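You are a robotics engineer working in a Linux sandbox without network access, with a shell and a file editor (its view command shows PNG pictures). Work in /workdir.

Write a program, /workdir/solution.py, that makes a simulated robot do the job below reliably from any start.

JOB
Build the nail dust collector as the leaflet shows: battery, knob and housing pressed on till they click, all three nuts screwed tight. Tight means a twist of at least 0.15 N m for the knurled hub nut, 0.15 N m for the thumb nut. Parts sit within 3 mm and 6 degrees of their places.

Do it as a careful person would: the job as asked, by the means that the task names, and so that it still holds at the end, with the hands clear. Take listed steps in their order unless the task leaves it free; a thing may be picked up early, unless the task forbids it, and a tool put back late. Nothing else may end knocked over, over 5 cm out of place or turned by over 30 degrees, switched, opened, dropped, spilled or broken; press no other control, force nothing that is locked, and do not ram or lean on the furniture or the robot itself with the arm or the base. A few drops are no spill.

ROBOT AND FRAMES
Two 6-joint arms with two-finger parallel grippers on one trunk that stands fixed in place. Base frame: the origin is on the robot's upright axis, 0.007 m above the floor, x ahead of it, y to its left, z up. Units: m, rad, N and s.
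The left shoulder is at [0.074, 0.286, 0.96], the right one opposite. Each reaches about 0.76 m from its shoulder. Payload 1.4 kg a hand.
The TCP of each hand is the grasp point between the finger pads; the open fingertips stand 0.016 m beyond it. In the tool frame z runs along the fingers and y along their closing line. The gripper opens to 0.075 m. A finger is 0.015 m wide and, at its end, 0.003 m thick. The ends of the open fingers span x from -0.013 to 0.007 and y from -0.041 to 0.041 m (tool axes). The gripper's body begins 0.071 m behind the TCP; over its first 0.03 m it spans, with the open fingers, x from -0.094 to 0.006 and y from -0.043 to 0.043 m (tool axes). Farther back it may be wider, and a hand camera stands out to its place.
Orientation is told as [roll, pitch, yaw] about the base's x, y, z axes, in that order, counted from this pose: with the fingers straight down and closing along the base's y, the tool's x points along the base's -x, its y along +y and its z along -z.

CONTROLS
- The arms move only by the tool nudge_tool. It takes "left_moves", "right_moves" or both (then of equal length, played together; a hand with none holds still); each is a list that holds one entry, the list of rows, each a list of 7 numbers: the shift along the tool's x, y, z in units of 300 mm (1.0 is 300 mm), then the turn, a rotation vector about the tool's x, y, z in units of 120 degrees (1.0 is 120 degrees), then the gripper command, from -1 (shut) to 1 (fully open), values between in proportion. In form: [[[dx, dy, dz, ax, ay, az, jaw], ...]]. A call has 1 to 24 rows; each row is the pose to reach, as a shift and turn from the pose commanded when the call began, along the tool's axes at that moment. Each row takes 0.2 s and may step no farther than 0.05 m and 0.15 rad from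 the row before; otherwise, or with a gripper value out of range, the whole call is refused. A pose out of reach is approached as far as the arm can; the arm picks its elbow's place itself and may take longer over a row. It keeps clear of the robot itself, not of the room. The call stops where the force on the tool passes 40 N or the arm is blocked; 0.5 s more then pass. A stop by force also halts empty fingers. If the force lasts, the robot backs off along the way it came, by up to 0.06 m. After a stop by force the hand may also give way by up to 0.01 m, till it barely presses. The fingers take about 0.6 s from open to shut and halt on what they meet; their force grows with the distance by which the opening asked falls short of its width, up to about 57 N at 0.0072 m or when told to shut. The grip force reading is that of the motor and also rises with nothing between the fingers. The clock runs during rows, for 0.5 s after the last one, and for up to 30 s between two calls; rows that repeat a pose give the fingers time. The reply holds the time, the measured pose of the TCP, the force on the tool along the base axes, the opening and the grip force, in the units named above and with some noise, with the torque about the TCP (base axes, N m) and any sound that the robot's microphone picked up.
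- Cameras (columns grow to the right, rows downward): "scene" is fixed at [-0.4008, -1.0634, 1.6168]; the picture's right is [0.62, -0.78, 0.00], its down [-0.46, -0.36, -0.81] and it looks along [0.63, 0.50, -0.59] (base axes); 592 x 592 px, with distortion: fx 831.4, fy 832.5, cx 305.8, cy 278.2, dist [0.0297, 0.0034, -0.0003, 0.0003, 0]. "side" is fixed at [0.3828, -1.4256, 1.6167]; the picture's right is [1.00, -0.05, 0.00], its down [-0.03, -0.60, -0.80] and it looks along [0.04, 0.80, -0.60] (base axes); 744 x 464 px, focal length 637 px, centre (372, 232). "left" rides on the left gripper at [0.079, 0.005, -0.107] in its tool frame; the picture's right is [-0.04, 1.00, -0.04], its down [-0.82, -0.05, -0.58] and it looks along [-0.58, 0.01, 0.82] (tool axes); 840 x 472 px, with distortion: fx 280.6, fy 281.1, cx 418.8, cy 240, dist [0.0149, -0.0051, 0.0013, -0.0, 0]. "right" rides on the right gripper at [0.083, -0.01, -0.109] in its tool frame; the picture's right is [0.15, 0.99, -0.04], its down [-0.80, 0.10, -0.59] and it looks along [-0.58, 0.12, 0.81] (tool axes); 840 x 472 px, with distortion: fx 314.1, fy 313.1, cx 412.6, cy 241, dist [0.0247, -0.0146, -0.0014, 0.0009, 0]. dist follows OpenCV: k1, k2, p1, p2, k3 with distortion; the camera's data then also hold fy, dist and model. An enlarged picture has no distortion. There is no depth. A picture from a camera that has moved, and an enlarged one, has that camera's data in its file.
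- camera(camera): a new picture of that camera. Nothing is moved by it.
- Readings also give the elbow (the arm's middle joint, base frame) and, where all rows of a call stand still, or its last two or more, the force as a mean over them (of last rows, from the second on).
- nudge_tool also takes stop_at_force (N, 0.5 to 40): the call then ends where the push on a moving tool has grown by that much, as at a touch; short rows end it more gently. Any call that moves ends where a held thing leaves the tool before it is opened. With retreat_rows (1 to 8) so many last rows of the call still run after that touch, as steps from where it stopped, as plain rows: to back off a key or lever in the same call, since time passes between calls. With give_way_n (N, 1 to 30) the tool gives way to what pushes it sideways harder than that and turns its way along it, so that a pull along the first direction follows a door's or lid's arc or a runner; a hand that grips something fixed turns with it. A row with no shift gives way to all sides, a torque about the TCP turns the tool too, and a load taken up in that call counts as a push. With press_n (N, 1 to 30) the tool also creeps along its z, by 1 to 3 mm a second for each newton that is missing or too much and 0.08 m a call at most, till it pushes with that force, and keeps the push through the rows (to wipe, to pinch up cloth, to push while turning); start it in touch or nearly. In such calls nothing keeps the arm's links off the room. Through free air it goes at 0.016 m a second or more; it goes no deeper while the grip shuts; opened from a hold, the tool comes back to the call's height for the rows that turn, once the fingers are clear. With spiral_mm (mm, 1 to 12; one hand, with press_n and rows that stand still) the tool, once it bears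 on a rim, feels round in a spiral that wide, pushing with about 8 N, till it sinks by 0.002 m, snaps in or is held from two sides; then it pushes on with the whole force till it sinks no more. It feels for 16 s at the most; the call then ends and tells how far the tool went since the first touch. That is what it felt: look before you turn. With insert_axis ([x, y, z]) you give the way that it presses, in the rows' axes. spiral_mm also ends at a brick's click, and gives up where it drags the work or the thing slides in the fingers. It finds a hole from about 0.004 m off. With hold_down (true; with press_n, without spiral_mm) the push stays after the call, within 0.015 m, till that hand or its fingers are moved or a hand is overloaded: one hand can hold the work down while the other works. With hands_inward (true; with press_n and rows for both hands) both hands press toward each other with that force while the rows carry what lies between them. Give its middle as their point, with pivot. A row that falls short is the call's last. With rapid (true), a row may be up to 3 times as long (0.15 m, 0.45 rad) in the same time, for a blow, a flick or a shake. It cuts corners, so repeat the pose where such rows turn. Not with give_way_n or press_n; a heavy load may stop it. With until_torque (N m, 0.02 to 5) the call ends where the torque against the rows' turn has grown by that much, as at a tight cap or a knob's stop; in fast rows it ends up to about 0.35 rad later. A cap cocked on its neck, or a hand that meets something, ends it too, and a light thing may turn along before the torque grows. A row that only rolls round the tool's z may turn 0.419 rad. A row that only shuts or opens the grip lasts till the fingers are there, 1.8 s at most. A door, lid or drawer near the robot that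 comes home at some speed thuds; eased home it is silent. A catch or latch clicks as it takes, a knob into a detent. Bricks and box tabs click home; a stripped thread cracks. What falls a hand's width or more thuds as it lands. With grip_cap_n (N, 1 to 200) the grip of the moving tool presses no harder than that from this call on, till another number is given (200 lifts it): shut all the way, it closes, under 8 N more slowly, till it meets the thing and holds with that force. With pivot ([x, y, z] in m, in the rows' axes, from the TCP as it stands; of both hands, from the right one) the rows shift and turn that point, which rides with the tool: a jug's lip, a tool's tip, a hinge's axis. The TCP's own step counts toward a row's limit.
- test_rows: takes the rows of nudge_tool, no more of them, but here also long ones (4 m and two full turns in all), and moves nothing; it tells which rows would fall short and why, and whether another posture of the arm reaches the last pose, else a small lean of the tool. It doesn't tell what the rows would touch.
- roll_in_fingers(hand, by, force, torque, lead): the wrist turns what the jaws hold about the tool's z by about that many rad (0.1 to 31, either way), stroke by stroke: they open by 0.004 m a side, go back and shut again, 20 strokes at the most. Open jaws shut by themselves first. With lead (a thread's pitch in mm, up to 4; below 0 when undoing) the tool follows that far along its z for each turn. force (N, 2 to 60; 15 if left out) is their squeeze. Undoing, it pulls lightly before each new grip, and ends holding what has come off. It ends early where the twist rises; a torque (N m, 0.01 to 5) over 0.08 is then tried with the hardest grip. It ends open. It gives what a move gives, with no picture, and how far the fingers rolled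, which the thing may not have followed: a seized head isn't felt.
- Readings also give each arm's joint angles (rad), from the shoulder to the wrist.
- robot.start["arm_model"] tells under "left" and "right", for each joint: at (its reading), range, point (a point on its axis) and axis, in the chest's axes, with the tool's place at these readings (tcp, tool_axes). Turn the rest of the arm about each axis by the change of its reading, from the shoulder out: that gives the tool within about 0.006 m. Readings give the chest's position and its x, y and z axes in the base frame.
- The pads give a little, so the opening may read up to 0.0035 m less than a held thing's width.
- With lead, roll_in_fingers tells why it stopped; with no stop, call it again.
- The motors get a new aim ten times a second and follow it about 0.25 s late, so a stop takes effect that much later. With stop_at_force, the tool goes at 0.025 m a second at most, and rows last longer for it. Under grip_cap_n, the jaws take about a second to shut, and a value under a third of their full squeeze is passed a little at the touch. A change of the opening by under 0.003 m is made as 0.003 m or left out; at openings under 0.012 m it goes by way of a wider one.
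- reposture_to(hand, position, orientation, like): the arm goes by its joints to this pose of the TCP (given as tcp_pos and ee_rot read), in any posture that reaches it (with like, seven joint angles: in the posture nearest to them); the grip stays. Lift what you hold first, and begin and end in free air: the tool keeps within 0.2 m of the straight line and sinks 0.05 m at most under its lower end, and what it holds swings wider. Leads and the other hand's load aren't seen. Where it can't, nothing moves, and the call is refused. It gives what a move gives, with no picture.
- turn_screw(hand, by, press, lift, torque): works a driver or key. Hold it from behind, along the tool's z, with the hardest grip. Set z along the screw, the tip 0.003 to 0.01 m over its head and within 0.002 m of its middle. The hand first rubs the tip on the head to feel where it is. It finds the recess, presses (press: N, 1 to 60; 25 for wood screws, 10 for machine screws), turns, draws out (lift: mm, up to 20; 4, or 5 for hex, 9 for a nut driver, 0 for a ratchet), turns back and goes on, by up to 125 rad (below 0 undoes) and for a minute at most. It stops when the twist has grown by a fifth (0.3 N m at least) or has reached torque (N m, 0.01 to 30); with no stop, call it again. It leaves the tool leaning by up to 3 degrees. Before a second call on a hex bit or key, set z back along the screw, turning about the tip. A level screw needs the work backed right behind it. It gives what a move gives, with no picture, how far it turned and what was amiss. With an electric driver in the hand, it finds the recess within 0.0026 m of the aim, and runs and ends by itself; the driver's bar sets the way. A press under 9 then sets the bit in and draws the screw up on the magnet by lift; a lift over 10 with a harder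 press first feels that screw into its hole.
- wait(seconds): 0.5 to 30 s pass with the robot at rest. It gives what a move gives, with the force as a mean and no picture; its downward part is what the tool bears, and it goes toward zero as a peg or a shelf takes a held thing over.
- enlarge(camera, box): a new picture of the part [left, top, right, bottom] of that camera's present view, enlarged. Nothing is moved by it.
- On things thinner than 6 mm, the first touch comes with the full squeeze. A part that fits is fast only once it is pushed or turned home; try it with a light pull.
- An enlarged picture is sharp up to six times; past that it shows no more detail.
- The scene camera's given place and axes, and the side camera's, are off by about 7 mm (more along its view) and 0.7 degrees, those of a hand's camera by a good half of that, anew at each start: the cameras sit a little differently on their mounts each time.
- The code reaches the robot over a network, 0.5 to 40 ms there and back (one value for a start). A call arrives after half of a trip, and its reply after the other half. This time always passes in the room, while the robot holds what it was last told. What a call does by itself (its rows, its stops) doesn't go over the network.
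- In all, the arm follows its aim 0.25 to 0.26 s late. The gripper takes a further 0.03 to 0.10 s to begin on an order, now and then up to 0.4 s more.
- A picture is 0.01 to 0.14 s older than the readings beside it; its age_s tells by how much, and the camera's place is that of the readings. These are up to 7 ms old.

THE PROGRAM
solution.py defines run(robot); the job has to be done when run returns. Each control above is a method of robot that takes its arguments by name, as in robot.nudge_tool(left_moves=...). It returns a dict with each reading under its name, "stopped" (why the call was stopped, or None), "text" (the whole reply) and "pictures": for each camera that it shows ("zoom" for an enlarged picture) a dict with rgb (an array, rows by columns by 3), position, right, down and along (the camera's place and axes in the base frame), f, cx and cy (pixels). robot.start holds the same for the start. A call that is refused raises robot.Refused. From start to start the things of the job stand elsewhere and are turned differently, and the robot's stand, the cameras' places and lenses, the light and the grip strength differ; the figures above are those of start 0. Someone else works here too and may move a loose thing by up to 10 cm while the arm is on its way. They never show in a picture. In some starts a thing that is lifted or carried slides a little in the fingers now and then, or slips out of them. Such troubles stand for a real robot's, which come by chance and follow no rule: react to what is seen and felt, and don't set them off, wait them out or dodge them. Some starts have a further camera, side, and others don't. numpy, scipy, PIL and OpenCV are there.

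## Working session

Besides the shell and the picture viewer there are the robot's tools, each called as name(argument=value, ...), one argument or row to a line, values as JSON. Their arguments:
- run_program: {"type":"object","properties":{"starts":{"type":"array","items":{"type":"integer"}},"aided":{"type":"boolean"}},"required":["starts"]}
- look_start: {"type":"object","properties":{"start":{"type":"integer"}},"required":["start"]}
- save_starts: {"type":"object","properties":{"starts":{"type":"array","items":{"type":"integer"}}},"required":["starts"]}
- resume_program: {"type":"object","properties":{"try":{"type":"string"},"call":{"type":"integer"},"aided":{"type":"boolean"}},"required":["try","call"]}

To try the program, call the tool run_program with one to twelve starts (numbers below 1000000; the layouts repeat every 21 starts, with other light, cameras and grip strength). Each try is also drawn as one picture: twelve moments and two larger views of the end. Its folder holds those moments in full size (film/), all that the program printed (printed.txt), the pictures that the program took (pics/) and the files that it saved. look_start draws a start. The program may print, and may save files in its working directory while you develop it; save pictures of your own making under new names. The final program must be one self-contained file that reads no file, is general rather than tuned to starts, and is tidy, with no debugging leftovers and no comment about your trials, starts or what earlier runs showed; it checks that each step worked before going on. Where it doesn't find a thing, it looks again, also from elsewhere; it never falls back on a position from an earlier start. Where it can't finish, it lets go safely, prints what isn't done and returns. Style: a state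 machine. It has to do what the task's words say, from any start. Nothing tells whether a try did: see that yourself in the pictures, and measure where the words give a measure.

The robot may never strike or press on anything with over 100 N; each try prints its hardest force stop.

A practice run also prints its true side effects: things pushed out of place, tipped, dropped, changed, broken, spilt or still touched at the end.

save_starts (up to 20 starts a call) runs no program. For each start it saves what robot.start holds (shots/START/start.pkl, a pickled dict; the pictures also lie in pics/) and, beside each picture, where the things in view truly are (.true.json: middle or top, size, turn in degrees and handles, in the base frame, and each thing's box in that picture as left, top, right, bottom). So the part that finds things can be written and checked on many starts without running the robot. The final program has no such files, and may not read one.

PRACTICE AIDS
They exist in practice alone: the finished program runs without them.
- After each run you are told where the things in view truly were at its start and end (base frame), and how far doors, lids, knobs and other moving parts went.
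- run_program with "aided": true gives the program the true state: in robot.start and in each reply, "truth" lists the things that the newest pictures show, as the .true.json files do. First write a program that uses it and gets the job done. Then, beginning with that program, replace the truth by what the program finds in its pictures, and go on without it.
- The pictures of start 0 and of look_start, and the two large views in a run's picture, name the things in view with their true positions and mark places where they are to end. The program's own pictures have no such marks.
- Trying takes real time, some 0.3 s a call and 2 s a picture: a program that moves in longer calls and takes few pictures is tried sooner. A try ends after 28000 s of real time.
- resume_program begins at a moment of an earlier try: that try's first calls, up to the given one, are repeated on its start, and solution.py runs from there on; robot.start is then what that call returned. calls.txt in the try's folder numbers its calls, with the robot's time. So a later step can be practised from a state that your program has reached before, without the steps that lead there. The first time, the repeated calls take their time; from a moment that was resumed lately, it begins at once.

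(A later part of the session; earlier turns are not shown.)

```bash
cd /workdir && cat src/60_plan.py
```

```text
# ---------------------------------------------------------------- choosing grips, places and paths

PICK_GAP, RELEASE_GAP = 16 * MM, 9 * MM
TILTS = np.array([0, 7, -7, 14, -14, 21, -21, 28, -28, 35, -35, 41, -41, 46, 50]) * DEG
TIPS = np.array([(x, 0, z) for z, *ends, _, _ in FINGER[:2] for x in ends]) * MM - PINCH
RELAY_COST = 3.0

# The hand takes a thing that has the source pose and brings it to the goal, which lies in the seat if one is named.
Move = collections.namedtuple("Move", "cost arm thing hand width source goal seat", defaults=[None] * 7)
NO_MOVE = Move(math.inf)


def hold(point, yaw, tilt):
    """The hand's pose for a grip. However it is tilted, the fingertips reach equally far down."""
    R = hand_axes(yaw, tilt)
    return pose(point - UP * (np.min(TIPS @ R[2]) + TIPS[0, 2]) - R @ PINCH, R)


def upright_holds(thing):
    """Poses of the hand in a thing's frame, each with the width between the fingers."""
    return [(hold(point * thing.scale, yaw, tilt), width * thing.scale)
            for point, width, yaw in thing.kind.grips for tilt in TILTS]


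def toppled_holds(thing):
    corners, hinge = thing.corners(), thing.T[:3, :3] @ thing.upper_side[:, 1]
    point = np.array([*thing.middle[:2], max(thing.middle[2], corners[:, 2].min() + 8 * MM)])
    widths = [np.ptp(corners @ axis) for axis in (hinge, unit(np.cross(hinge, UP)))]
    return [(inv(thing.T) @ hold(point, heading(hinge) + (k + 1) * math.pi / 2, tilt), widths[k % 2])
            for k in range(4) for tilt in TILTS]


def strain(arm, T, rise=0.04):
    """How awkward tool poses are for an arm; infinite where it cannot get there and rise from there."""
    T = T.copy()
    T[..., :2, 3] += unit(T[..., :2, 3] - arm.base[:2]) * 4 * MM
    low, high = (inverse(arm.base, raised(T, dz)) - arm.faults[:6] for dz in (0.0, rise))
    spare = np.minimum(leeway(low), leeway(high))
    tilt = np.arccos(np.clip(-T[..., 2, :3] @ rot_y(7 * DEG)[:, 2], -1, 1))
    cost = ((tilt / (25 * DEG)) ** 2 + (T[..., 2, 1] / 0.25) ** 2 + 0.15 * low[..., 5] ** 2
            + ramp(-high[..., 2], -1.0, -0.4) ** 2 + 2 * ramp(-spare, -0.2, 0.0) ** 2)
    return np.where(spare > 0.02, cost, math.inf)


def distance_from(arm, points):
    return np.linalg.norm(points[..., :2] - arm.base[:2], axis=-1)


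def joint_line(arm, a, b):
    poses = [forward(arm.base, q)[0] for q in np.linspace(a, b, 7)]
    steps = [gap(A, B) for A, B in zip(poses, poses[1:])]
    count = int(6 * max(max(norm(d[:3]) / 0.042, norm(d[3:]) / 0.135) for d in steps)) + 1
    return list(np.linspace(a, b, count + 1)[1:])


def lifted(arm, q, height):
    """A posture like q with the tool at least so high."""
    T = forward(arm.base, q)[0]
    if height <= T[2, 3]:
        return q
    straight = inverse(arm.base, raised(T, height - T[2, 3]))
    if leeway(straight) > 0.02:
        return straight
    for _ in range(3):
        p = forward(arm.base, q)[0][:3, 3]
        q = q - np.eye(6)[1] * (height - p[2]) / distance_from(arm, p)
    return q


class Planner:
    CELL, ORIGIN, CELLS = 5 * MM, np.array([0.1, -0.9]), (300, 160)

    def __init__(self, world):
        self.world = world
        self.reserved = []

    def clearance(self, body, bodies, limit):
        shape, scale, T = body
        limit = min(limit, apply(T, shape.corners * scale)[:, 2].min() - self.world.table.T[2, 3])
        for other in bodies:
            limit = separation(body, other, limit)
        return limit

    def crowding(self, T, opening, held, bodies):
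        """How tight it is for a hand at T that opens so wide round the held body."""
        opening = round(min(opening, FULL_OPENING) / MM)
        tips = self.clearance((hand_shape(opening), 1.0, raised(T, 5 * MM)), bodies + [held], 4 * MM) / MM
        if tips < 2:
            return math.inf
        rest = self.clearance((hand_shape(opening, tips=False), 1.0, T), bodies, 14 * MM) / MM
        return math.inf if rest < 3 else ((4 - tips) / 1.5) ** 2 + ((14 - rest) / 6) ** 2

    def cheapest(self, arm, thing, goals, onward, best, seat=None, ghosts=()):
        """The best move of a thing to one of the goals, which have these onward costs, if it beats the best so far."""
        swivels = np.array([0, -15, 15, -30, 30] if thing.toppled and not arm.load else [0]) * DEG
        if arm.load:
            holds, sources = [(inv(thing.local), arm.width)], thing.T[None]
        elif thing.toppled:
            holds = toppled_holds(thing)
            sources = np.array([pose(thing.middle, rot_z(a)) @ shifted(thing.T, -thing.middle) for a in swivels])
        else:
            holds, sources = upright_holds(thing), turned(thing.T, thing.kind.turns)
        weight, rise = (self.care(seat), seat.mouth + 0.02) if seat else (0.5, 0.04)
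        foot, bodies = thing.corners(goals[0])[:, 2].min(), self.world.bodies([thing]) + list(ghosts)
        take, put = np.zeros((len(holds), len(sources))), np.full((len(holds), len(goals)), math.inf)
        for h, (G, width) in enumerate(holds):
            if not arm.load:
                take[h] = strain(arm, sources @ G) + 0.1 * np.linalg.norm(sources @ G - arm.T, axis=(1, 2)) + 25 * swivels ** 2
            lowest = apply(goals[0] @ G, hand_shape(round(width / MM)).corners)[:, 2].min()
            if take[h].min() + np.min(onward) < best.cost and lowest > foot - 3 * MM:
                put[h] = weight * strain(arm, goals @ G, rise) + onward
        checked = {(0, 0, PICK_GAP)} if arm.load else set()
        while len(checked) < 600:
            h = np.argmin(take.min(1) + put.min(1))
            (G, width), s, g = holds[h], take[h].argmin(), put[h].argmin()
            if take[h, s] + put[h, g] >= best.cost:
                break
            for costs, k, X, spare in ((take, s, sources[s], PICK_GAP), (put, g, goals[g], RELEASE_GAP)):
                if (h, k, spare) not in checked:
                    checked.add((h, k, spare))
                    costs[h, k] += self.crowding(X @ G, width + spare, thing.body(X), bodies)
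                    break
            else:
                return Move(take[h, s] + put[h, g], arm, thing, sources[s] @ G, width, sources[s], goals[g], seat)
        return best

    @staticmethod
    def care(seat):
        """How much an awkward hand counts at a seat. Under a push it bends the wrist."""
        return 4.0 if seat.fixing in (CLICK, RAM) else 2.0

    def spots(self, thing, attitudes, obstacles):
        """Poses on a grid over the table, for each attitude, and a cost for the lack of flat room round each."""
        world, free = self.world, np.zeros(self.CELLS, np.uint8)

        def hull(points, origin=self.ORIGIN):
            return cv2.convexHull(np.rint((points[:, :2] - origin) / self.CELL).astype(np.int32))

        boards = [apply(board.T, board.shape.corners) for board in world.boards]
        cv2.fillConvexPoly(free, hull(np.vstack(boards)), 1)
        cv2.polylines(free, [hull(board) for board in boards], True, 0)
        for shape, scale, T in obstacles:
            corners = apply(T, shape.corners * scale)
            taller = np.clip(corners[:, 2].max() - world.table.T[2, 3] - thing.shape.high[2], 0, 0.09)
            cv2.fillConvexPoly(free, hull(corners), 0)
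            cv2.polylines(free, [hull(corners)], True, 0, round((0.02 + taller) / self.CELL))
        room = cv2.distanceTransform(free, cv2.DIST_L2, 3) * self.CELL
        cells = 3 * np.argwhere(room[::3, ::3] > 0)[:, ::-1]
        places = np.column_stack([self.ORIGIN + cells * self.CELL, np.zeros(len(cells))])
        places[:, 2] = world.ground(places, world.things)
        half = int(thing.shape.extent / self.CELL) + 1
        poses, rooms = [], []
        for R in attitudes:
            T = pose(-R @ thing.shape.middle * thing.scale, R)
            corners, footprint = thing.corners(T), np.zeros((2 * half + 1,) * 2, np.uint8)
            cv2.fillConvexPoly(footprint, hull(corners, -half * self.CELL), 1)
            rooms.append(cv2.erode(room, footprint)[cells[:, 1], cells[:, 0]])
            poses.append(np.tile(raised(T, 3 * MM - corners[:, 2].min()), (len(cells), 1, 1)))
            poses[-1][:, :3, 3] += places
        poses, rooms = np.array(poses), np.array(rooms) / MM
        way = np.linalg.norm(places - thing.middle, axis=-1)
        return poses, np.where(rooms > 6, (np.maximum(0, 25 - rooms) / 10) ** 2 + 2 * way, math.inf)

    def finishing_holds(self, thing, seat):
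        """The best few ways to hold a thing in its seat: cost, arm and hold."""
        goals, bodies, found = turned(seat.pose(), seat.turns), self.world.bodies([thing]), {}
        holds = upright_holds(thing)
        costs = np.array([[strain(arm, goals @ G, seat.mouth + 0.02) for G, _ in holds] for arm in self.world.arms])
        for a, h, g in np.argwhere(np.isfinite(costs))[np.argsort(costs[np.isfinite(costs)])][:200]:
            if (a, h) not in found and len(found) < 8:
                G, width = holds[h]
                tight = self.crowding(goals[g] @ G, width + RELEASE_GAP, thing.body(goals[g]), bodies)
                if tight < math.inf:
                    found[a, h] = (self.care(seat) * costs[a, h, g] + tight, self.world.arms[a], G)
        return list(found.values())

    def relay(self, thing, seat, best=NO_MOVE):
        """The best move to a free spot from where the thing gets to its seat well, unless the given one is better."""
        world = self.world
        finishes = self.finishing_holds(thing, seat) if seat else []
        finishes = finishes or [(0.0, self.fitter(), G) for G, _ in upright_holds(thing)[1::len(TILTS)]]
        least = RELAY_COST + min(cost for cost, _, _ in finishes)
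        askew = (25 if thing.kind.turns == ROUND else 10) * DEG
        for tilt, extra in [(0.0, 0.0), (askew, 1.0), (math.pi / 2, 4 * RELAY_COST)][:3 if thing.toppled else 1]:
            if least + extra >= best.cost:
                break
            side = thing.upper_side.T if thing.toppled else np.eye(3)
            yaws = [rot_z(2 * math.pi * k / ROUND) for k in range(ROUND)]
            goals, costs = self.spots(thing, [R @ rot_y(-tilt) @ side for R in yaws],
                                      world.bodies([thing, *world.boards]) + self.reserved)
            standing = goals @ pose(R=side.T @ rot_y(tilt) @ side)
            onward = np.min([cost + strain(arm, standing @ G) for cost, arm, G in finishes], 0)
            onward = np.tile(onward.reshape(thing.kind.turns, -1, goals.shape[1]).min(0), (thing.kind.turns, 1))
            goals, costs = goals.reshape(-1, 4, 4), (costs + onward + RELAY_COST + extra).ravel()
            for arm in self.free_arms(thing):
                reach = distance_from(arm, goals[:, :3, 3])
                averted = 1 + np.sum(goals[:, :2, 2] * (goals[:, :2, 3] - arm.base[:2]), 1) / reach
                total = costs + (tilt > askew) * (((reach - 0.4) / 0.08) ** 2 + 3 * averted)
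                handy = np.argsort(total + (np.maximum(0, reach - 0.45) / 0.1) ** 2)[:3000]
                best = self.cheapest(arm, thing, goals[handy], total[handy], best)
        return best

    def free_arms(self, thing):
        return [arm for arm in self.world.arms if arm.load is thing] or sorted(
            self.world.arms, key=lambda arm: distance_from(arm, thing.middle))

    def fitter(self):
        """The arm that is nearer to the chassis."""
        return min(self.world.arms, key=lambda arm: distance_from(arm, self.world.chassis.middle))

    def direct(self, thing, goals, seat=None):
        best = NO_MOVE
        for arm in self.free_arms(thing):
            best = self.cheapest(arm, thing, goals, 0.0, best, seat)
        return best

    def bring(self, thing, seat):
        """The next move of a thing on the way to its seat."""
        return self.relay(thing, seat, NO_MOVE if thing.toppled else self.direct(thing, turned(seat.pose(), seat.turns), seat))

    def berth(self):
        """A place for the chassis where an arm can work on it better, or None if it is well where it is."""
        world, chassis = self.world, self.world.chassis

        def remoteness(T):
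            reach = distance_from(self.fitter(), (T @ (FAN_X * MM, 0, 0, 1))[..., :3])
            return (np.maximum(0, np.abs(reach - 0.41) - 0.03) / 0.035) ** 2

        attitudes = [rot_z(heading(chassis.T[:3, 0]) + turn * DEG) for turn in (0, -10, 10)]
        poses, costs = self.spots(chassis, attitudes, [])
        poses, costs = poses.reshape(-1, 4, 4), (0.4 * costs + remoteness(poses) + RELAY_COST + [[0], [0.2], [0.2]]).ravel()
        for thing in world.loose():
            local = np.abs(np.einsum("nij,ni->nj", poses[:, :2, :2], thing.middle[:2] - poses[:, :2, 3]))
            outside = np.linalg.norm(np.maximum(0, local - chassis.shape.high[:2] * chassis.scale), axis=1)
            costs += (outside < thing.shape.extent + 0.02) * (0.3 if thing.toppled else 1.0 if thing.kind.small else 2.0)
        return poses[costs.argmin()] if costs.min() < remoteness(chassis.T) else None

    def in_the_way(self, but):
        """The loose things that lie where room is reserved, or could not be taken once that room is filled."""
        def hemmed_in(thing):
            goals = raised(turned(thing.T, 1 if thing.toppled else thing.kind.turns), 0.01)
            return not any(self.cheapest(arm, thing, goals, 0.0, Move(8.0), None, self.reserved).arm for arm in self.world.arms)

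        gaps = [(min(separation(thing.body(), ghost, 0.15) for ghost in self.reserved), thing)
                for thing in self.world.loose() if thing.kind is not but]
        return [thing for room, thing in gaps if room < 0.02 or (room < 0.15 and but is HOUSING and hemmed_in(thing))]

    def hindering(self, thing, seat):
        """The neighbours without any one of which a thing could be taken. Reserves the room for the hand."""
        for other in self.world.loose():
            if other is not thing and norm(other.middle - thing.middle) < 0.2:
                other.known = False
                move, other.known = self.bring(thing, seat), True
                if move.arm:
                    self.reserved.append((hand_shape(round(FULL_OPENING / MM)), 1.0, move.hand))
                    yield other

    def stroke(self, seat):
        """The longest turn that an arm can give a nut in one grip: the arm, and the hand's poses in the nut's frame."""
        nut, best, turner = seat.thing, [], None
        (point, width, _), bodies = nut.kind.grips[0], self.world.bodies([nut])
        for arm, tilt in itertools.product(self.free_arms(nut), TILTS[TILTS >= 0]):
            run, longest = [], best
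            for yaw in heading(seat.pose()[:3, :3].T @ (nut.middle - arm.base)) + np.arange(2.0, -2.0, -0.135):
                G = hold(point * nut.scale, yaw, tilt)
                T = seat.pose() @ G
                fits = strain(arm, T) < math.inf and self.crowding(T, width + 0.012, nut.body(seat.pose()), bodies) < 2
                run = run + [G] if fits else []
                longest = max(longest, run, key=len)
            if len(longest) > 1.1 * len(best):
                best, turner = longest, arm
        if len(best) < 4:
            raise Setback(f"no arm can turn the {nut.name}")
        return turner, np.array(best)

    def path(self, arm, T, opening):
        """Postures that lead to a tool pose over whatever is in the way, no higher than needed."""
        ends, bodies = [arm.true_q, inverse(arm.base, T)], self.world.bodies([arm.load])

        def room(H):
            limit = self.clearance((hand_shape(round(opening / MM)), 1.0, H), bodies, 0.02)
            return self.clearance(arm.load.body(H @ arm.load.local), bodies, limit) if arm.load else limit

        needed = [min(0.008, room(arm.T) - 4 * MM), 0.016, min(0.008, room(T) - 4 * MM)]
        heights = min(arm.T[2, 3], T[2, 3]) + np.arange(0, 0.32, 0.015)
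        for share, height in itertools.product((1.0, 0.3), heights):
            stops = [ends[0], *(lifted(arm, q, height) for q in ends), ends[1]]
            legs = [[] if a is b else joint_line(arm, a, b) for a, b in zip(stops, stops[1:])]
            if all(room(H) >= min(least, least * share) for first, leg, least in zip(stops, legs, needed)
                   for H in dense([forward(arm.base, q)[0] for q in [first] + leg], 0.02)):
                return sum(legs, [])
        raise Setback(f"the {arm.side} arm has no clear path")
```

```bash
cd /workdir && cat src/70_hands.py src/80_job.py
```

```text
# ---------------------------------------------------------------- what the hands can do

# Where a hand looks over the table from: swing inwards (degrees), reach and height (m), and tilt (degrees).
PARKED = {"right": (-30, 0.18, 0.08, 15), "left": (8, 0.18, 0.08, 15)}
LOOKOUTS = [{"right": (10, 0.26, 0.1, 15), "left": (45, 0.3, 0.1, 15)},
            {"right": (-10, 0.22, 0.06, 0), "left": (40, 0.26, 0.06, 0)},
            {"right": (-25, 0.28, 0.1, 15), "left": (15, 0.28, 0.1, 15)},
            {"left": PARKED["left"], "right": (40, 0.3, 0.06, 0)},
            {"left": PARKED["left"], "right": (15, 0.44, 0.06, 10)},
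            PARKED]


class Hands:
    TOUCH, FIRM, TIGHT = 6.0, 31.0, 0.25
    SOFT_SQUEEZE = 1.2 * MM

    def __init__(self, world, scout, planner):
        self.world, self.scout, self.planner = world, scout, planner

    def travel(self, arm, T, opening=None):
        aims = arm.aims_for(self.planner.path(arm, T, opening or arm.width))
        arm.move(aims + aims[-1:] * 2, opening)

    def stand(self, arm, stance):
        swing, reach, height, tilt = stance
        swing *= arm.sign * DEG
        T = pose(arm.base + rot_z(swing) @ (reach, 0, height), hand_axes(swing, tilt * DEG))
        if not arm.load and norm(gap(T, arm.T)[:3]) > 0.03:
            self.travel(arm, T, FULL_OPENING)

    def spread_out(self, stances):
        for side, stance in stances.items():
            self.stand(getattr(self.world, side), stance)

    def make_way(self, arm):
        self.spread_out({side: stance for side, stance in PARKED.items() if side != arm.side})

    def circle(self, arm, thing):
        """Looks at a thing from three sides, which tells much about the arm and the size of the kit."""
        self.make_way(arm)
        ahead, reach = heading(thing.middle - arm.base), min(0.42, distance_from(arm, thing.middle) - 0.08)
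        for height, turn in ((0.16, -0.7), (0.11, 0.7), (0.12, 0.0)):
            place = arm.base + rot_z(ahead) @ (reach, 0, thing.middle[2] + height - arm.base[2])
            self.travel(arm, pose(place, hand_axes(ahead + turn, 0.3)))
            self.world.find_fingers(arm)
            self.world.look(arm.camera, [thing])

    def watch(self, arm, thing, landmarks=()):
        """Sees where a thing and at least one of the landmarks are."""
        world, about = self.world, PINCH if arm.load is thing else None
        thing.loosen(spread(0.1, 0.1), about)
        if landmarks:
            world.chassis.loosen(spread((0.3, 0.3, 0), (0, 0, 0.15)))
        for margin in (0.04 if landmarks else 0.02, 0.07):
            seen = world.look(arm.camera, [thing, *landmarks], margin)
            adrift = bool(landmarks) and not any(mark in seen for mark in landmarks)
            if thing in seen and not adrift:
                return
            arm.doubt(2)
            if thing not in seen:
                thing.loosen(spread(5, 6), about)
            if adrift:
                world.chassis.loosen(spread((15, 15, 0), (0, 0, 6)))
        lost = world.chassis if adrift else thing
        lost.known = False
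        raise Setback(f"the {lost.name} is not where it was expected")

    def inspect(self, arm, thing, afresh):
        """Sees how a loose thing lies."""
        thing.loosen(spread((3, 3, 1), (0.5, 0.5, 2)))
        if afresh and thing.kind.small or not self.world.look(arm.camera, [thing]):
            if not self.scout.examine(arm.camera, thing, thing.middle, 0.015 + 0.4 * thing.shape.extent, 0.35):
                thing.known = False
                self.scout.mistaken.append((thing.kind, thing.middle))
                raise Setback(f"the {thing.name} is not where it was seen")

    @staticmethod
    def depth(thing, hand):
        """How far the fingertips are below a thing's top."""
        return max(0.0, thing.corners()[:, 2].max() - apply(hand, TIPS + PINCH)[:, 2].min())

    def hover(self, move, height):
        return raised(move.hand, self.depth(move.thing, move.hand) + height)

    def grasp(self, move):
        """Takes a thing from just above it, lifts it and sees how it sits between the fingers."""
        arm, thing, planned = move.arm, move.thing, move.thing.middle

        def hand(above=0.0):
            return shifted(move.hand, thing.middle - planned + UP * above)

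        arm.go(hand(3 * MM))
        for _ in range(3):
            self.watch(arm, thing)
            miss = norm(gap(hand(), arm.T)[:2])
            arm.go(hand())
            if miss < 2.5 * MM:
                break
        arm.jaws(move.width - self.SOFT_SQUEEZE if thing.kind is DAMPER else 0.0)
        if arm.width < 0.4 * MM or abs(arm.width - move.width) > 6 * MM:
            raise Setback(f"the fingers missed the {thing.name}")
        thing.local = inv(thing.parent.T) @ shifted(move.source, thing.middle - planned)
        thing.attach(arm)
        arm.load = thing
        thing.loosen(spread((0.5, 4, 0.3), (4, 1, 4)), PINCH)
        thing.pin(inv(move.hand) @ move.source, spread((1e3, 0.5, 1e3), (1.5, 1e3, 1.5)))
        arm.rise(0.06 if thing.kind is CHASSIS else 0.03)
        thing.loosen(spread(0.3, 1), PINCH)
        self.watch(arm, thing)

    def carry(self, arm, T):
        self.travel(arm, T @ inv(arm.load.local))
        arm.load.loosen(spread((1, 0.2, 1), (1, 2, 1)), PINCH)

    def touch_down(self, arm, goal):
        self.watch(arm, arm.load)
        arm.go(raised(goal, 3 * MM) @ inv(arm.load.local))
        touch = max(self.TOUCH - 1, min(arm.force[2], self.TOUCH) + 3)
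        for _ in range(20):
            if arm.force[2] > touch:
                return
            arm.rise(-3 * MM)
        raise Setback(f"nothing bears the {arm.load.name}")

    def align(self, arm, seat):
        """Brings the held thing just over the mouth of its seat."""
        thing = arm.load
        for slack in np.linspace(0.4, 1.0, 10) * MM * (3 if seat.fixing == RAM else 1):
            self.watch(arm, thing, seat.landmarks)
            goal = seat.nearest(thing.T, seat.mouth + 2.5 * MM)
            miss = gap(goal, thing.T)
            if norm(miss[:2]) < slack and abs(miss[2]) < 2 * MM and norm(miss[3:]) * thing.shape.extent < 2 * slack:
                return
            far = norm(miss[:2]) + norm(miss[3:]) * thing.shape.extent > 8 * MM
            arm.go(raised(goal, 8 * MM * far) @ inv(thing.local), 1.0 if norm(miss[:3]) > 3 * MM else 0.7)
        raise Setback(f"the {thing.name} could not be lined up")

    def sink(self, arm, seat, step, steer):
        """Moves the held thing down into its seat by a step, and somewhat towards its middle."""
        thing = arm.load
        goal = seat.nearest(thing.T, seat.misfit(thing)[1])
        hand = nudged(thing.T, gap(goal, thing.T) * steer) @ inv(thing.local)
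        arm.go(raised(hand, -step), pace=0.003)
        self.watch(arm, thing, seat.landmarks)

    def lower(self, arm, seat):
        """Slides the held thing into its seat as far as it goes easily."""
        thing, touches = arm.load, 0
        enough = seat.mouth - 2.5 * MM if seat.fixing in (CLICK, THREAD) else 3 * MM
        for _ in range(14):
            above, touching = seat.misfit(thing)[1], arm.force[2] > self.TOUCH
            touches += touching
            if above < 1 * MM or touches > (0 if above < enough else 3):
                break
            careful = above > seat.mouth - 2 * MM or seat.fixing in (CLICK, THREAD)
            step = min(3 * MM if careful and seat.fixing != RAM else 8 * MM, above + 0.5 * MM)
            self.sink(arm, seat, -1 * MM if touching else step, 0.6)
        if seat.misfit(thing)[1] > enough:
            raise Setback(f"the {thing.name} did not go into its seat")

    def press(self, arm, seat):
        for _ in range(18):
            if arm.clicked or arm.force[2] > self.FIRM:
                break
            self.sink(arm, seat, 2.5 * MM, np.repeat([0.0, 0.6 * (seat.fixing == CLICK)], 3))
        self.ease(arm)
        if not arm.clicked:
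            raise Setback(f"no click was heard under the {arm.load.name}")

    @staticmethod
    def ease(arm):
        for _ in range(5):
            if arm.force[2] < 4:
                break
            arm.rise((arm.force[2] - 2) * 0.4 * MM, 0.004)

    def let_go(self, arm, bearer):
        thing = arm.load
        self.ease(arm)
        arm.jaws(arm.width + RELEASE_GAP + 1 * MM)
        thing.attach(bearer)
        arm.load = None
        thing.loosen(spread((2, 2, 4), 3))
        arm.rise(self.depth(thing, arm.T) + 0.012, 0.008)
        arm.move([arm.aim])

    def twist(self, arm, seat, holds):
        """Gives a nut one stroke. Tells how far the hand turned, and whether the twist stopped it."""
        nut, opening = seat.thing, arm.opening
        for _ in range(4):
            nut.loosen(spread((0, 0, 0.7), 0))
            self.watch(arm, nut, seat.landmarks)
            hands = seat.pose(seat.misfit(nut)[1]) @ holds
            miss = norm(gap(hands[0], arm.T)[:2])
            arm.go(hands[0])
            if miss < 2 * MM:
                break
        aims = arm.aims_for(inverse(arm.base, hands))
        arm.jaws(0.0)
        if abs(arm.width - nut.kind.grips[0][1] * nut.scale) > 4 * MM:
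            raise Setback(f"the fingers missed the {nut.name}")
        stopped = arm.play([raised(aim, -1.5 * MM) for aim in aims[1:]], until_torque=self.TIGHT)
        arm.jaws(opening)
        if stopped:
            arm.aim = arm.reading
        reached = int(np.argmin([norm(gap(aim, arm.reading)[3:]) for aim in aims]))
        arm.move([raised(aim, 2 * MM) for aim in aims[reached::-1] + aims[:1]])
        self.world.chassis.loosen(spread((1, 1, 0), (0, 0, 3 if stopped else 0.5)))
        return reached * norm(gap(holds[0], holds[1])[3:]), bool(stopped)


# ---------------------------------------------------------------- the job as a state machine

State = enum.Enum("State", "SURVEY SEARCH CHOOSE APPROACH GRASP CARRY SET_DOWN INSERT PRESS RELEASE SCREW RECOVER FINISH END")


class Job:
    """Each state is the method of that name. It gives the next state, or raises a Setback."""
    MOST_SETBACKS, MOST_MOVES = 9, 18

    def __init__(self, robot):
        self.world = world = World(robot)
        self.scout, self.planner = Scout(world), Planner(world)
        self.hands = Hands(world, self.scout, self.planner)
        self.seats = leaflet_steps(*(world.all(kind)[0] for kind in (CHASSIS, MOTOR, IMPELLER, HOUSING, GRILLE)))
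        self.arm, self.errand, self.move, self.trouble = world.right, None, NO_MOVE, None
        self.berth, self.berthed, self.fumbles = None, False, 0
        self.setbacks, self.moves = collections.Counter(), collections.Counter()

    def run(self):
        state = State.SURVEY
        while state is not State.END:
            try:
                state = getattr(self, state.name.lower())()
            except Exception as trouble:
                print(f"{state.name}: {trouble}")
                self.trouble = trouble
                self.setbacks[self.seat] += 1
                patient = self.setbacks[self.seat] < self.MOST_SETBACKS
                state = State.END if state is State.FINISH else State.RECOVER if patient else State.FINISH
        undone = [f"{seat.kind.name} {seat.fixing or 'put in place'}" for seat in self.seats if not seat.done]
        print("Not done: " + "; ".join(undone) + "." if undone else "The dust collector is built.")

    @property
    def seat(self):
        return next((seat for seat in self.seats if not seat.done), None)

    @property
    def missing(self):
        return [thing for thing in self.world.things if not thing.known and thing.kind is not LEAFLET]

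    def scan(self):
        return self.scout.scan([arm.camera for arm in self.world.arms] + self.world.fixed)

    def look_about(self):
        for stances in LOOKOUTS:
            if self.missing:
                self.hands.spread_out(stances)
                self.scan()

    def survey(self):
        """Finds the parts and the boards."""
        world, hands = self.world, self.hands
        hands.spread_out(PARKED)
        for arm in world.arms:
            world.find_fingers(arm)
        self.scan()
        if not world.chassis.known:
            self.look_about()
        if not world.chassis.known:
            raise Setback("the chassis was not found")
        hands.circle(self.planner.fitter(), world.chassis)
        self.look_about()
        hands.spread_out(PARKED)
        self.scout.map_table(self.scan())
        for thing in [world.chassis, *world.loose()]:
            world.rest(thing)
        return State.CHOOSE

    def search(self):
        """Finds again what was moved or dropped."""
        self.scan()
        self.look_about()
        if self.missing:
            self.scout.mistaken.clear()
        return State.CHOOSE

    def choose(self):
        """Decides what is to be moved next."""
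        world, planner, seat = self.world, self.planner, self.seat
        if seat is None or self.moves[seat] > self.MOST_MOVES:
            return State.FINISH
        if not world.chassis.known:
            raise Setback("the chassis was not found")
        if seat.thing:
            return State.SCREW
        if not self.berthed and self.berth is None:
            self.berth = planner.berth()
            self.berthed = self.berth is None
        for self.errand in self.errands():
            self.move = self.errand()
            if self.move.arm:
                self.moves[seat] += 1
                return State.CARRY if self.move.arm.load else State.APPROACH
        raise Setback(f"no {seat.kind.name} is in sight and in reach")

    def errands(self):
        """Planners of the moves that would help now, the most urgent first."""
        world, planner, seat, held = self.world, self.planner, self.seat, self.arm.load

        def aside(thing):
            own = next(other for other in self.seats if other.kind is thing.kind and not other.done)
            return lambda: planner.relay(thing, own)

        def berthing():
            return planner.direct(world.chassis, self.berth[None])

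        if held is world.chassis:
            yield berthing
        elif held:
            due = held.kind is seat.kind and self.berthed and self.fumbles < 2
            yield (lambda: planner.bring(held, seat)) if due else aside(held)
        if held:
            yield lambda: self.picked
        if not self.berthed:
            planner.reserved = [world.chassis.body(self.berth)]
            yield from [aside(thing) for thing in planner.in_the_way(CHASSIS)] or [berthing]
            self.berthed = True
        planner.reserved = [world.all(HOUSING)[0].body(raised(other.pose(), 0.015)) for other in self.seats
                            if other.kind is HOUSING and not other.done]
        if seat.kind is HOUSING and self.moves[seat] < 4:
            yield from map(aside, planner.in_the_way(HOUSING))
        wanted = sorted((thing for thing in world.loose() if thing.kind is seat.kind),
                        key=lambda thing: distance_from(planner.fitter(), thing.middle))
        for thing in wanted:
            yield functools.partial(planner.bring, thing, seat)
        for thing in wanted:
            yield from map(aside, planner.hindering(thing, seat))

    def replan(self):
        self.move = self.errand()
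        if not self.move.arm:
            raise Setback("no way to go on with this part")

    def approach(self):
        """Comes down over the part in stages, and plans the grip anew from each closer look."""
        for stage in range(5):
            self.arm, hover = self.move.arm, self.hands.hover(self.move, 0.02 if stage else 0.06)
            miss = gap(hover, self.arm.T)
            if stage > 1 and norm(miss[:2]) < 5 * MM and norm(miss[3:]) < 8 * DEG:
                return State.GRASP
            self.hands.make_way(self.arm)
            self.hands.travel(self.arm, hover, min(FULL_OPENING, self.move.width + PICK_GAP))
            if stage < 4:
                self.hands.inspect(self.arm, self.move.thing, afresh=stage == 0)
                self.replan()
        return State.GRASP

    def grasp(self):
        self.fumbles, self.picked = 0, self.move._replace(goal=raised(self.move.source, 3 * MM), seat=None)
        self.hands.grasp(self.move)
        self.replan()
        return State.CARRY

    def carry(self):
        seat = self.move.seat
        self.hands.carry(self.arm, raised(self.move.goal, seat.mouth + 0.018 if seat else 0.018))
        return State.INSERT if seat else State.SET_DOWN

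    def set_down(self):
        thing = self.arm.load
        self.hands.touch_down(self.arm, self.move.goal)
        self.hands.let_go(self.arm, self.world.table)
        self.berthed |= thing is self.world.chassis
        self.hands.inspect(self.arm, thing, afresh=lean(thing.T) > 8 * DEG)
        self.world.rest(thing)
        return State.CHOOSE

    def insert(self):
        self.arm.clicked = False
        self.hands.align(self.arm, self.seat)
        self.hands.lower(self.arm, self.seat)
        return State.PRESS if self.seat.fixing in (CLICK, RAM) else State.RELEASE

    def press(self):
        seat = self.seat
        self.hands.press(self.arm, seat)
        seat.done = seat.fixing == RAM
        return State.CHOOSE if seat.done else State.RELEASE

    def release(self):
        """Lets go of a part in its seat, and sees that it sits there."""
        seat, thing = self.seat, self.arm.load
        self.hands.let_go(self.arm, seat.host)
        self.hands.watch(self.arm, thing, seat.landmarks)
        beside, above, turn = seat.misfit(thing)
        if beside > 2.5 * MM or turn > 6 * DEG or above > (seat.mouth - 1.5 * MM if seat.fixing == THREAD else 3 * MM):
            raise Setback(f"the {thing.name} does not sit in its place")
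        thing.pin(seat.nearest(thing.T), spread((0.3, 0.3, 1e3 if seat.fixing == THREAD else 1), 0.4))
        thing.seat, seat.thing, seat.done = seat, thing, seat.fixing != THREAD
        if thing.kind is HOUSING and self.arm.clicked:
            self.seat.done = True
        return State.CHOOSE

    def screw(self):
        """Turns the nut stroke by stroke, till it is down and a new grip cannot turn it further."""
        seat, nut = self.seat, self.seat.thing
        self.arm, holds = self.planner.stroke(seat)
        self.hands.make_way(self.arm)
        self.hands.travel(self.arm, seat.pose(seat.mouth + 0.015) @ holds[0], nut.kind.grips[0][1] + 0.012)
        turns, stops = 0.0, 0
        while turns < 16 and stops < 6:
            angle, stopped = self.hands.twist(self.arm, seat, holds)
            turns, stops = turns + angle / (2 * math.pi), (stops + 1) * stopped
            if stops > 1 and angle < 40 * DEG and seat.misfit(nut)[1] < 2 * MM:
                seat.done = True
                self.arm.rise(0.03)
                return State.CHOOSE
        raise Setback(f"the {nut.name} does not come tight")

    def recover(self):
        """Gets the hand clear, and notes whether it still holds its part."""
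        arm = self.arm
        reply = self.world.robot.wait(seconds=0.5)
        for each in self.world.arms:
            each.read(reply)
        if arm.load:
            self.fumbles += 1
            unseen = arm.load.kind is DAMPER and not arm.load.known
            arm.load.known = not (unseen or arm.width < 0.4 * MM or "left the tool" in str(self.trouble))
            if not arm.load.known:
                arm.load.attach(self.world.table)
                arm.load = None
        if not arm.load:
            arm.jaws(max(arm.opening, arm.width + RELEASE_GAP))
        height = min(arm.T[2, 3] + (0.035 if arm.load else 0.07), self.world.table.T[2, 3] + 0.2)
        arm.move(arm.aims_for([lifted(arm, arm.true_q, height)]), pace=0.008)
        if not arm.load:
            arm.aim = arm.reading
        for thing in self.missing:
            thing.known = bool(thing.seat)
        return State.SURVEY if not self.world.boards else State.SEARCH if self.missing else State.CHOOSE

    def finish(self):
        """Puts back what is still held, and takes the hands away."""
        if self.arm.load:
            self.move = self.picked
            self.arm.rise(0.03)
            self.carry()
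            self.hands.touch_down(self.arm, self.move.goal)
            self.hands.let_go(self.arm, self.world.table)
        self.arm.jaws(self.arm.width + RELEASE_GAP)
        self.hands.spread_out(PARKED)
        return State.END


def run(robot):
    Job(robot).run()
```

```bash
cd /workdir && cat exp/dev.py sm b tools/show.py tools/mont.py tools/ed.py
```

```text
import pickle, sys, traceback, os, time as _time
np.set_printoptions(precision=1, suppress=True, linewidth=220)
START = int(os.getcwd().split('start')[-1].split('_')[0]) if 'start' in os.getcwd() else 0
class Recorder:
    def __init__(s, robot):
        s._r = robot; s.start = robot.start; s.Refused = robot.Refused; s.truth = robot.start.get('truth')
        s._f = open('log.pkl', 'wb'); s._save('start', {}, robot.start); s.n = 0; s.real = 0; s.pics = 0; s.t = 0; s.last = robot.start
        global REC, OUT, FITS; REC = s; OUT = open('my.txt', 'w'); FITS = open('fits.pkl', 'wb')
    def _save(s, name, kw, r):
        d = dict(r); d['pictures'] = {k: {a: b for a, b in v.items() if a != 'rgb'} for k, v in r['pictures'].items()}
        pickle.dump((name, kw, d), s._f); s._f.flush()
    def __getattr__(s, name):
        def f(**kw):
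            if os.path.exists('/workdir/STOP') or _time.time() - T0 > LIMIT: say('TIMEOUT'); raise Quit
            t = _time.time(); s.n += 1
            r = getattr(s._r, name)(**kw); s.real += _time.time() - t; s._save(name, kw, r); s.pics += len(r['pictures'])
            if r.get('truth'): s.truth = r['truth']
            if 'time' in r:
                s.t = r['time']; s.last = r
                extra = {k: v for k, v in r.items() if k not in s.start and k != 'truth' and not any(x in k for x in ('mean force', 'joints allow', 'stops so', 'stopped'))}
                h = 'left' if 'left_moves' in kw else 'right'; rows = kw.get(h + '_moves', [[]])[0]
                say('     mv', h[0], len(rows), 'F', r[h + '_contact_force'], 'M', r[h + '_ft_torque'], 'w', round(r[h + '_gripper_width'] * 1e3, 1), r[h + '_grip_force'], 'z', r[h + '_tcp_pos'][2])
                if r['stopped'] or extra: say('   CALL', name, '|', r['stopped'], extra)
            return r
        return f
class Quit(BaseException): pass
T0 = _time.time(); LIMIT = 1200
def say(*a):
    print(f'[{REC.n} p{REC.pics} {REC.t:.0f}s]', *a, file=OUT, flush=True)
TRUE = {'collector chassis': CHASSIS, 'fan housing': HOUSING, 'pleated filter': FILTER, 'top grille': GRILLE, 'fan motor': MOTOR, 'impeller': IMPELLER, 'battery pack': BATTERY, 'speed knob': KNOB, 'fan damper': DAMPER, 'knurled hub nut': HUB_NUT, 'thumb nut': THUMB_NUT}
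def truth_of(thing):
    c = [t for t in (REC.truth or []) if TRUE.get(t['name']) is thing.kind]
    return min(c, key=lambda t: norm(np.array(t['centre']) - thing.middle)) if c else None
def err(thing):
    t = truth_of(thing)
    return f"err {(thing.middle - t['centre']) * 1e3} tilt {lean(thing.T) / DEG:.0f}/{t['tilt']}" if t else f'tilt {lean(thing.T) / DEG:.0f}'
def wrapm(cls, name):
    def deco(g):
        f = getattr(cls, name); setattr(cls, name, lambda self, *a, **k: g(f, self, *a, **k))
    return deco
@wrapm(World, 'sight')
def _(f, self, camera, view, thing):
    thing.fit = None; ref = camera.parent or camera; before = thing.seen_from(ref); ok = f(self, camera, view, thing); F = thing.fit
    if F:
        say('    sight', camera.name[0], thing.name, 'ok' if ok else 'NO', '%.2f sh %.2f su %.0f' % (F.score, F.share, F.surprise), gap(thing.seen_from(ref), before) * 1e3, err(thing))
        pickle.dump((REC.pics, thing.name, thing.scale, F.T, F.score, ok), FITS); FITS.flush()
    return ok
@wrapm(Scout, 'examine')
def _(f, self, camera, thing, place, *a, **k):
    ok = f(self, camera, thing, place, *a, **k); F = self.fit
    say('    exam', camera.name, thing.name, 'ok' if ok else 'NO', F and '%.2f sh %.2f' % (F.score, F.share), place * 1e3, err(thing) if ok else '')
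    if F: pickle.dump((REC.pics, thing.name, thing.scale, F.T, F.score, ok), FITS); FITS.flush()
    return ok
@wrapm(Hands, 'watch')
def _(f, self, arm, thing, landmarks=(), **k):
    f(self, arm, thing, landmarks, **k)
    if landmarks and JOB.seat:
        d = inv(JOB.seat.nearest(thing.T)) @ thing.T; say('   fit', gap(thing.T, JOB.seat.nearest(thing.T)) * 1e3, 'lag', gap(arm.aim, arm.reading)[:3] * 1e3, 'F', arm.force)
def _state(name):
    @wrapm(Job, name)
    def _(f, self):
        m = self.move; s = self.seat
        say('STATE', name, s and s.kind.name, *([m.thing.name, m.arm.side, 'cost %.1f' % m.cost, 'seat' if m.seat else m.goal[:2, 3] * 1e3, 'r %.2f' % distance_from(m.arm, m.thing.middle), 'tilt %.0f' % (math.acos(-m.hand[2, 2].clip(-1, 1)) / DEG), 'w %.0f' % (m.width * 1e3)] if name in ('approach', 'carry') else []),
            *(['scale %.3f cpu %.0f real %.0f' % (self.world.belief.scale, _time.process_time(), _time.time() - T0)] if name in ('choose', 'finish') else []))
        try: return f(self)
        except Setback as e: say('SETBACK', name, e); raise
        except Exception: say('SETBACK BUG', traceback.format_exc()); raise
for _s in State:
    if _s.name != 'END': _state(_s.name.lower())
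def run(robot):
    global JOB
    JOB = Job(Recorder(robot))
    try: JOB.run()
    except Quit: print('quit')
    say('END', sum(s.done for s in JOB.seats), len(JOB.seats))
#!/usr/bin/env python3
"""sm RUN : one line of states per try, and the setbacks"""
import sys,glob,re
for d in sorted(glob.glob(f'/workdir/runs/{sys.argv[1]}*'),key=lambda d:int(re.findall(r'start(\d+)',d)[0])):
    L=open(d+'/my.txt').read().split('\n'); out=[]; S=[]; last=''
    for l in L:
        if 'STATE carry' in l: w=l.split(' cost')[0].split(); out.append(w[-2][:3]+w[-1][0].upper()+('' if ' seat ' in l else '~'))
        if 'SETBACK' in l: out.append('!'); S.append('   '+l[:150].replace('SETBACK ',''))
        if 'cpu' in l: last=l.split('scale')[1]
    st=int(re.findall(r'start(\d+)',d)[0])
    print(d.split('/')[-1],'L%d'%(st%21),L[-2][:40],last,' '.join(out))
    if S: print('\n'.join(S[:int(sys.argv[2]) if len(sys.argv)>2 else 5]))
#!/bin/bash
cd /workdir; cat src/*.py "$@" > solution.py; python3 -m py_compile solution.py; cat src/*.py > tools/lib.py; date
"""show.py run cols width pic... ; pic numbers are the p-numbers of my.txt; suffix r = raw"""
import sys; sys.path.insert(0,'/workdir/tools')
from lib import *; import rlog,pickle,os; from mont import mont
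def pics(d):
    L=rlog.load(d); return [None]+[p for _,_,r in L[1:] for p in r['pictures'].values()]
def fits(d):
    F=[];f=open(f'/workdir/runs/{d}/fits.pkl','rb')
    while 1:
        try:F.append(pickle.load(f))
        except Exception:return F
def view(p,gain=1.):
    p=dict(p); p['rgb']=cv2.imread(p['file'])[...,::-1]; return View(p,gain)
KIND={k.name:k for k in KIT}
def overlay(im,v,shape,sc,T,col,others=()):
    for u in Outline(v,shape,sc,T,others,500 if shape.extent>.03 else 70).uv: cv2.circle(im,tuple((u*16).astype(int).tolist()),14,col,-1,cv2.LINE_AA,4)
if __name__=='__main__':
    if os.path.exists('/tmp/m.png'): os.remove('/tmp/m.png')
    d=sys.argv[1]; P=pics(d); F=fits(d); ims=[]
    for a in sys.argv[4:]:
        if '_' in a: d=a; P=pics(d); F=fits(d); continue
        n=int(a.rstrip('r')); v=view(P[n]); im=cv2.imread(P[n]['file'])
        for k,name,sc,T,score,ok,*_ in F:
            if k==n and a[-1]!='r': overlay(im,v,KIND[name].shape,sc,T,(0,255,255) if ok else (0,0,255))
        cv2.putText(im,a,(5,25),0,.8,(0,0,255),2); ims.append(im)
    mont(ims,int(sys.argv[2]),'/tmp/m.png',int(sys.argv[3]))
import sys,cv2,numpy as np
def mont(ims,cols,out,w=None):
    ims=[cv2.imread(i) if isinstance(i,str) else i for i in ims]
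    if w: ims=[cv2.resize(i,(w,int(i.shape[0]*w/i.shape[1])),interpolation=cv2.INTER_AREA if w<i.shape[1] else cv2.INTER_CUBIC) for i in ims]
    W=max(i.shape[1] for i in ims)
    rows=[]
    for k in range(0,len(ims),cols):
        L=ims[k:k+cols]; H=max(i.shape[0] for i in L)
        R=np.zeros((H,W*cols,3),np.uint8)
        for j,i in enumerate(L): R[:i.shape[0],j*W:j*W+i.shape[1]]=i
        rows.append(R)
    cv2.imwrite(out,np.vstack(rows))
if __name__=='__main__':
    mont(sys.argv[4:],int(sys.argv[2]),sys.argv[1],int(sys.argv[3]) or None)
def sub(f,a,b,n=1):
    s=open(f).read(); assert a in s,(f,a); open(f,'w').write(s.replace(a,b) if n==0 else s.replace(a,b,n))
def between(f,a,b,new):
    s=open(f).read(); i=s.index(a); j=s.index(b,i) if b else len(s); open(f,'w').write(s[:i]+new+s[j:])
```

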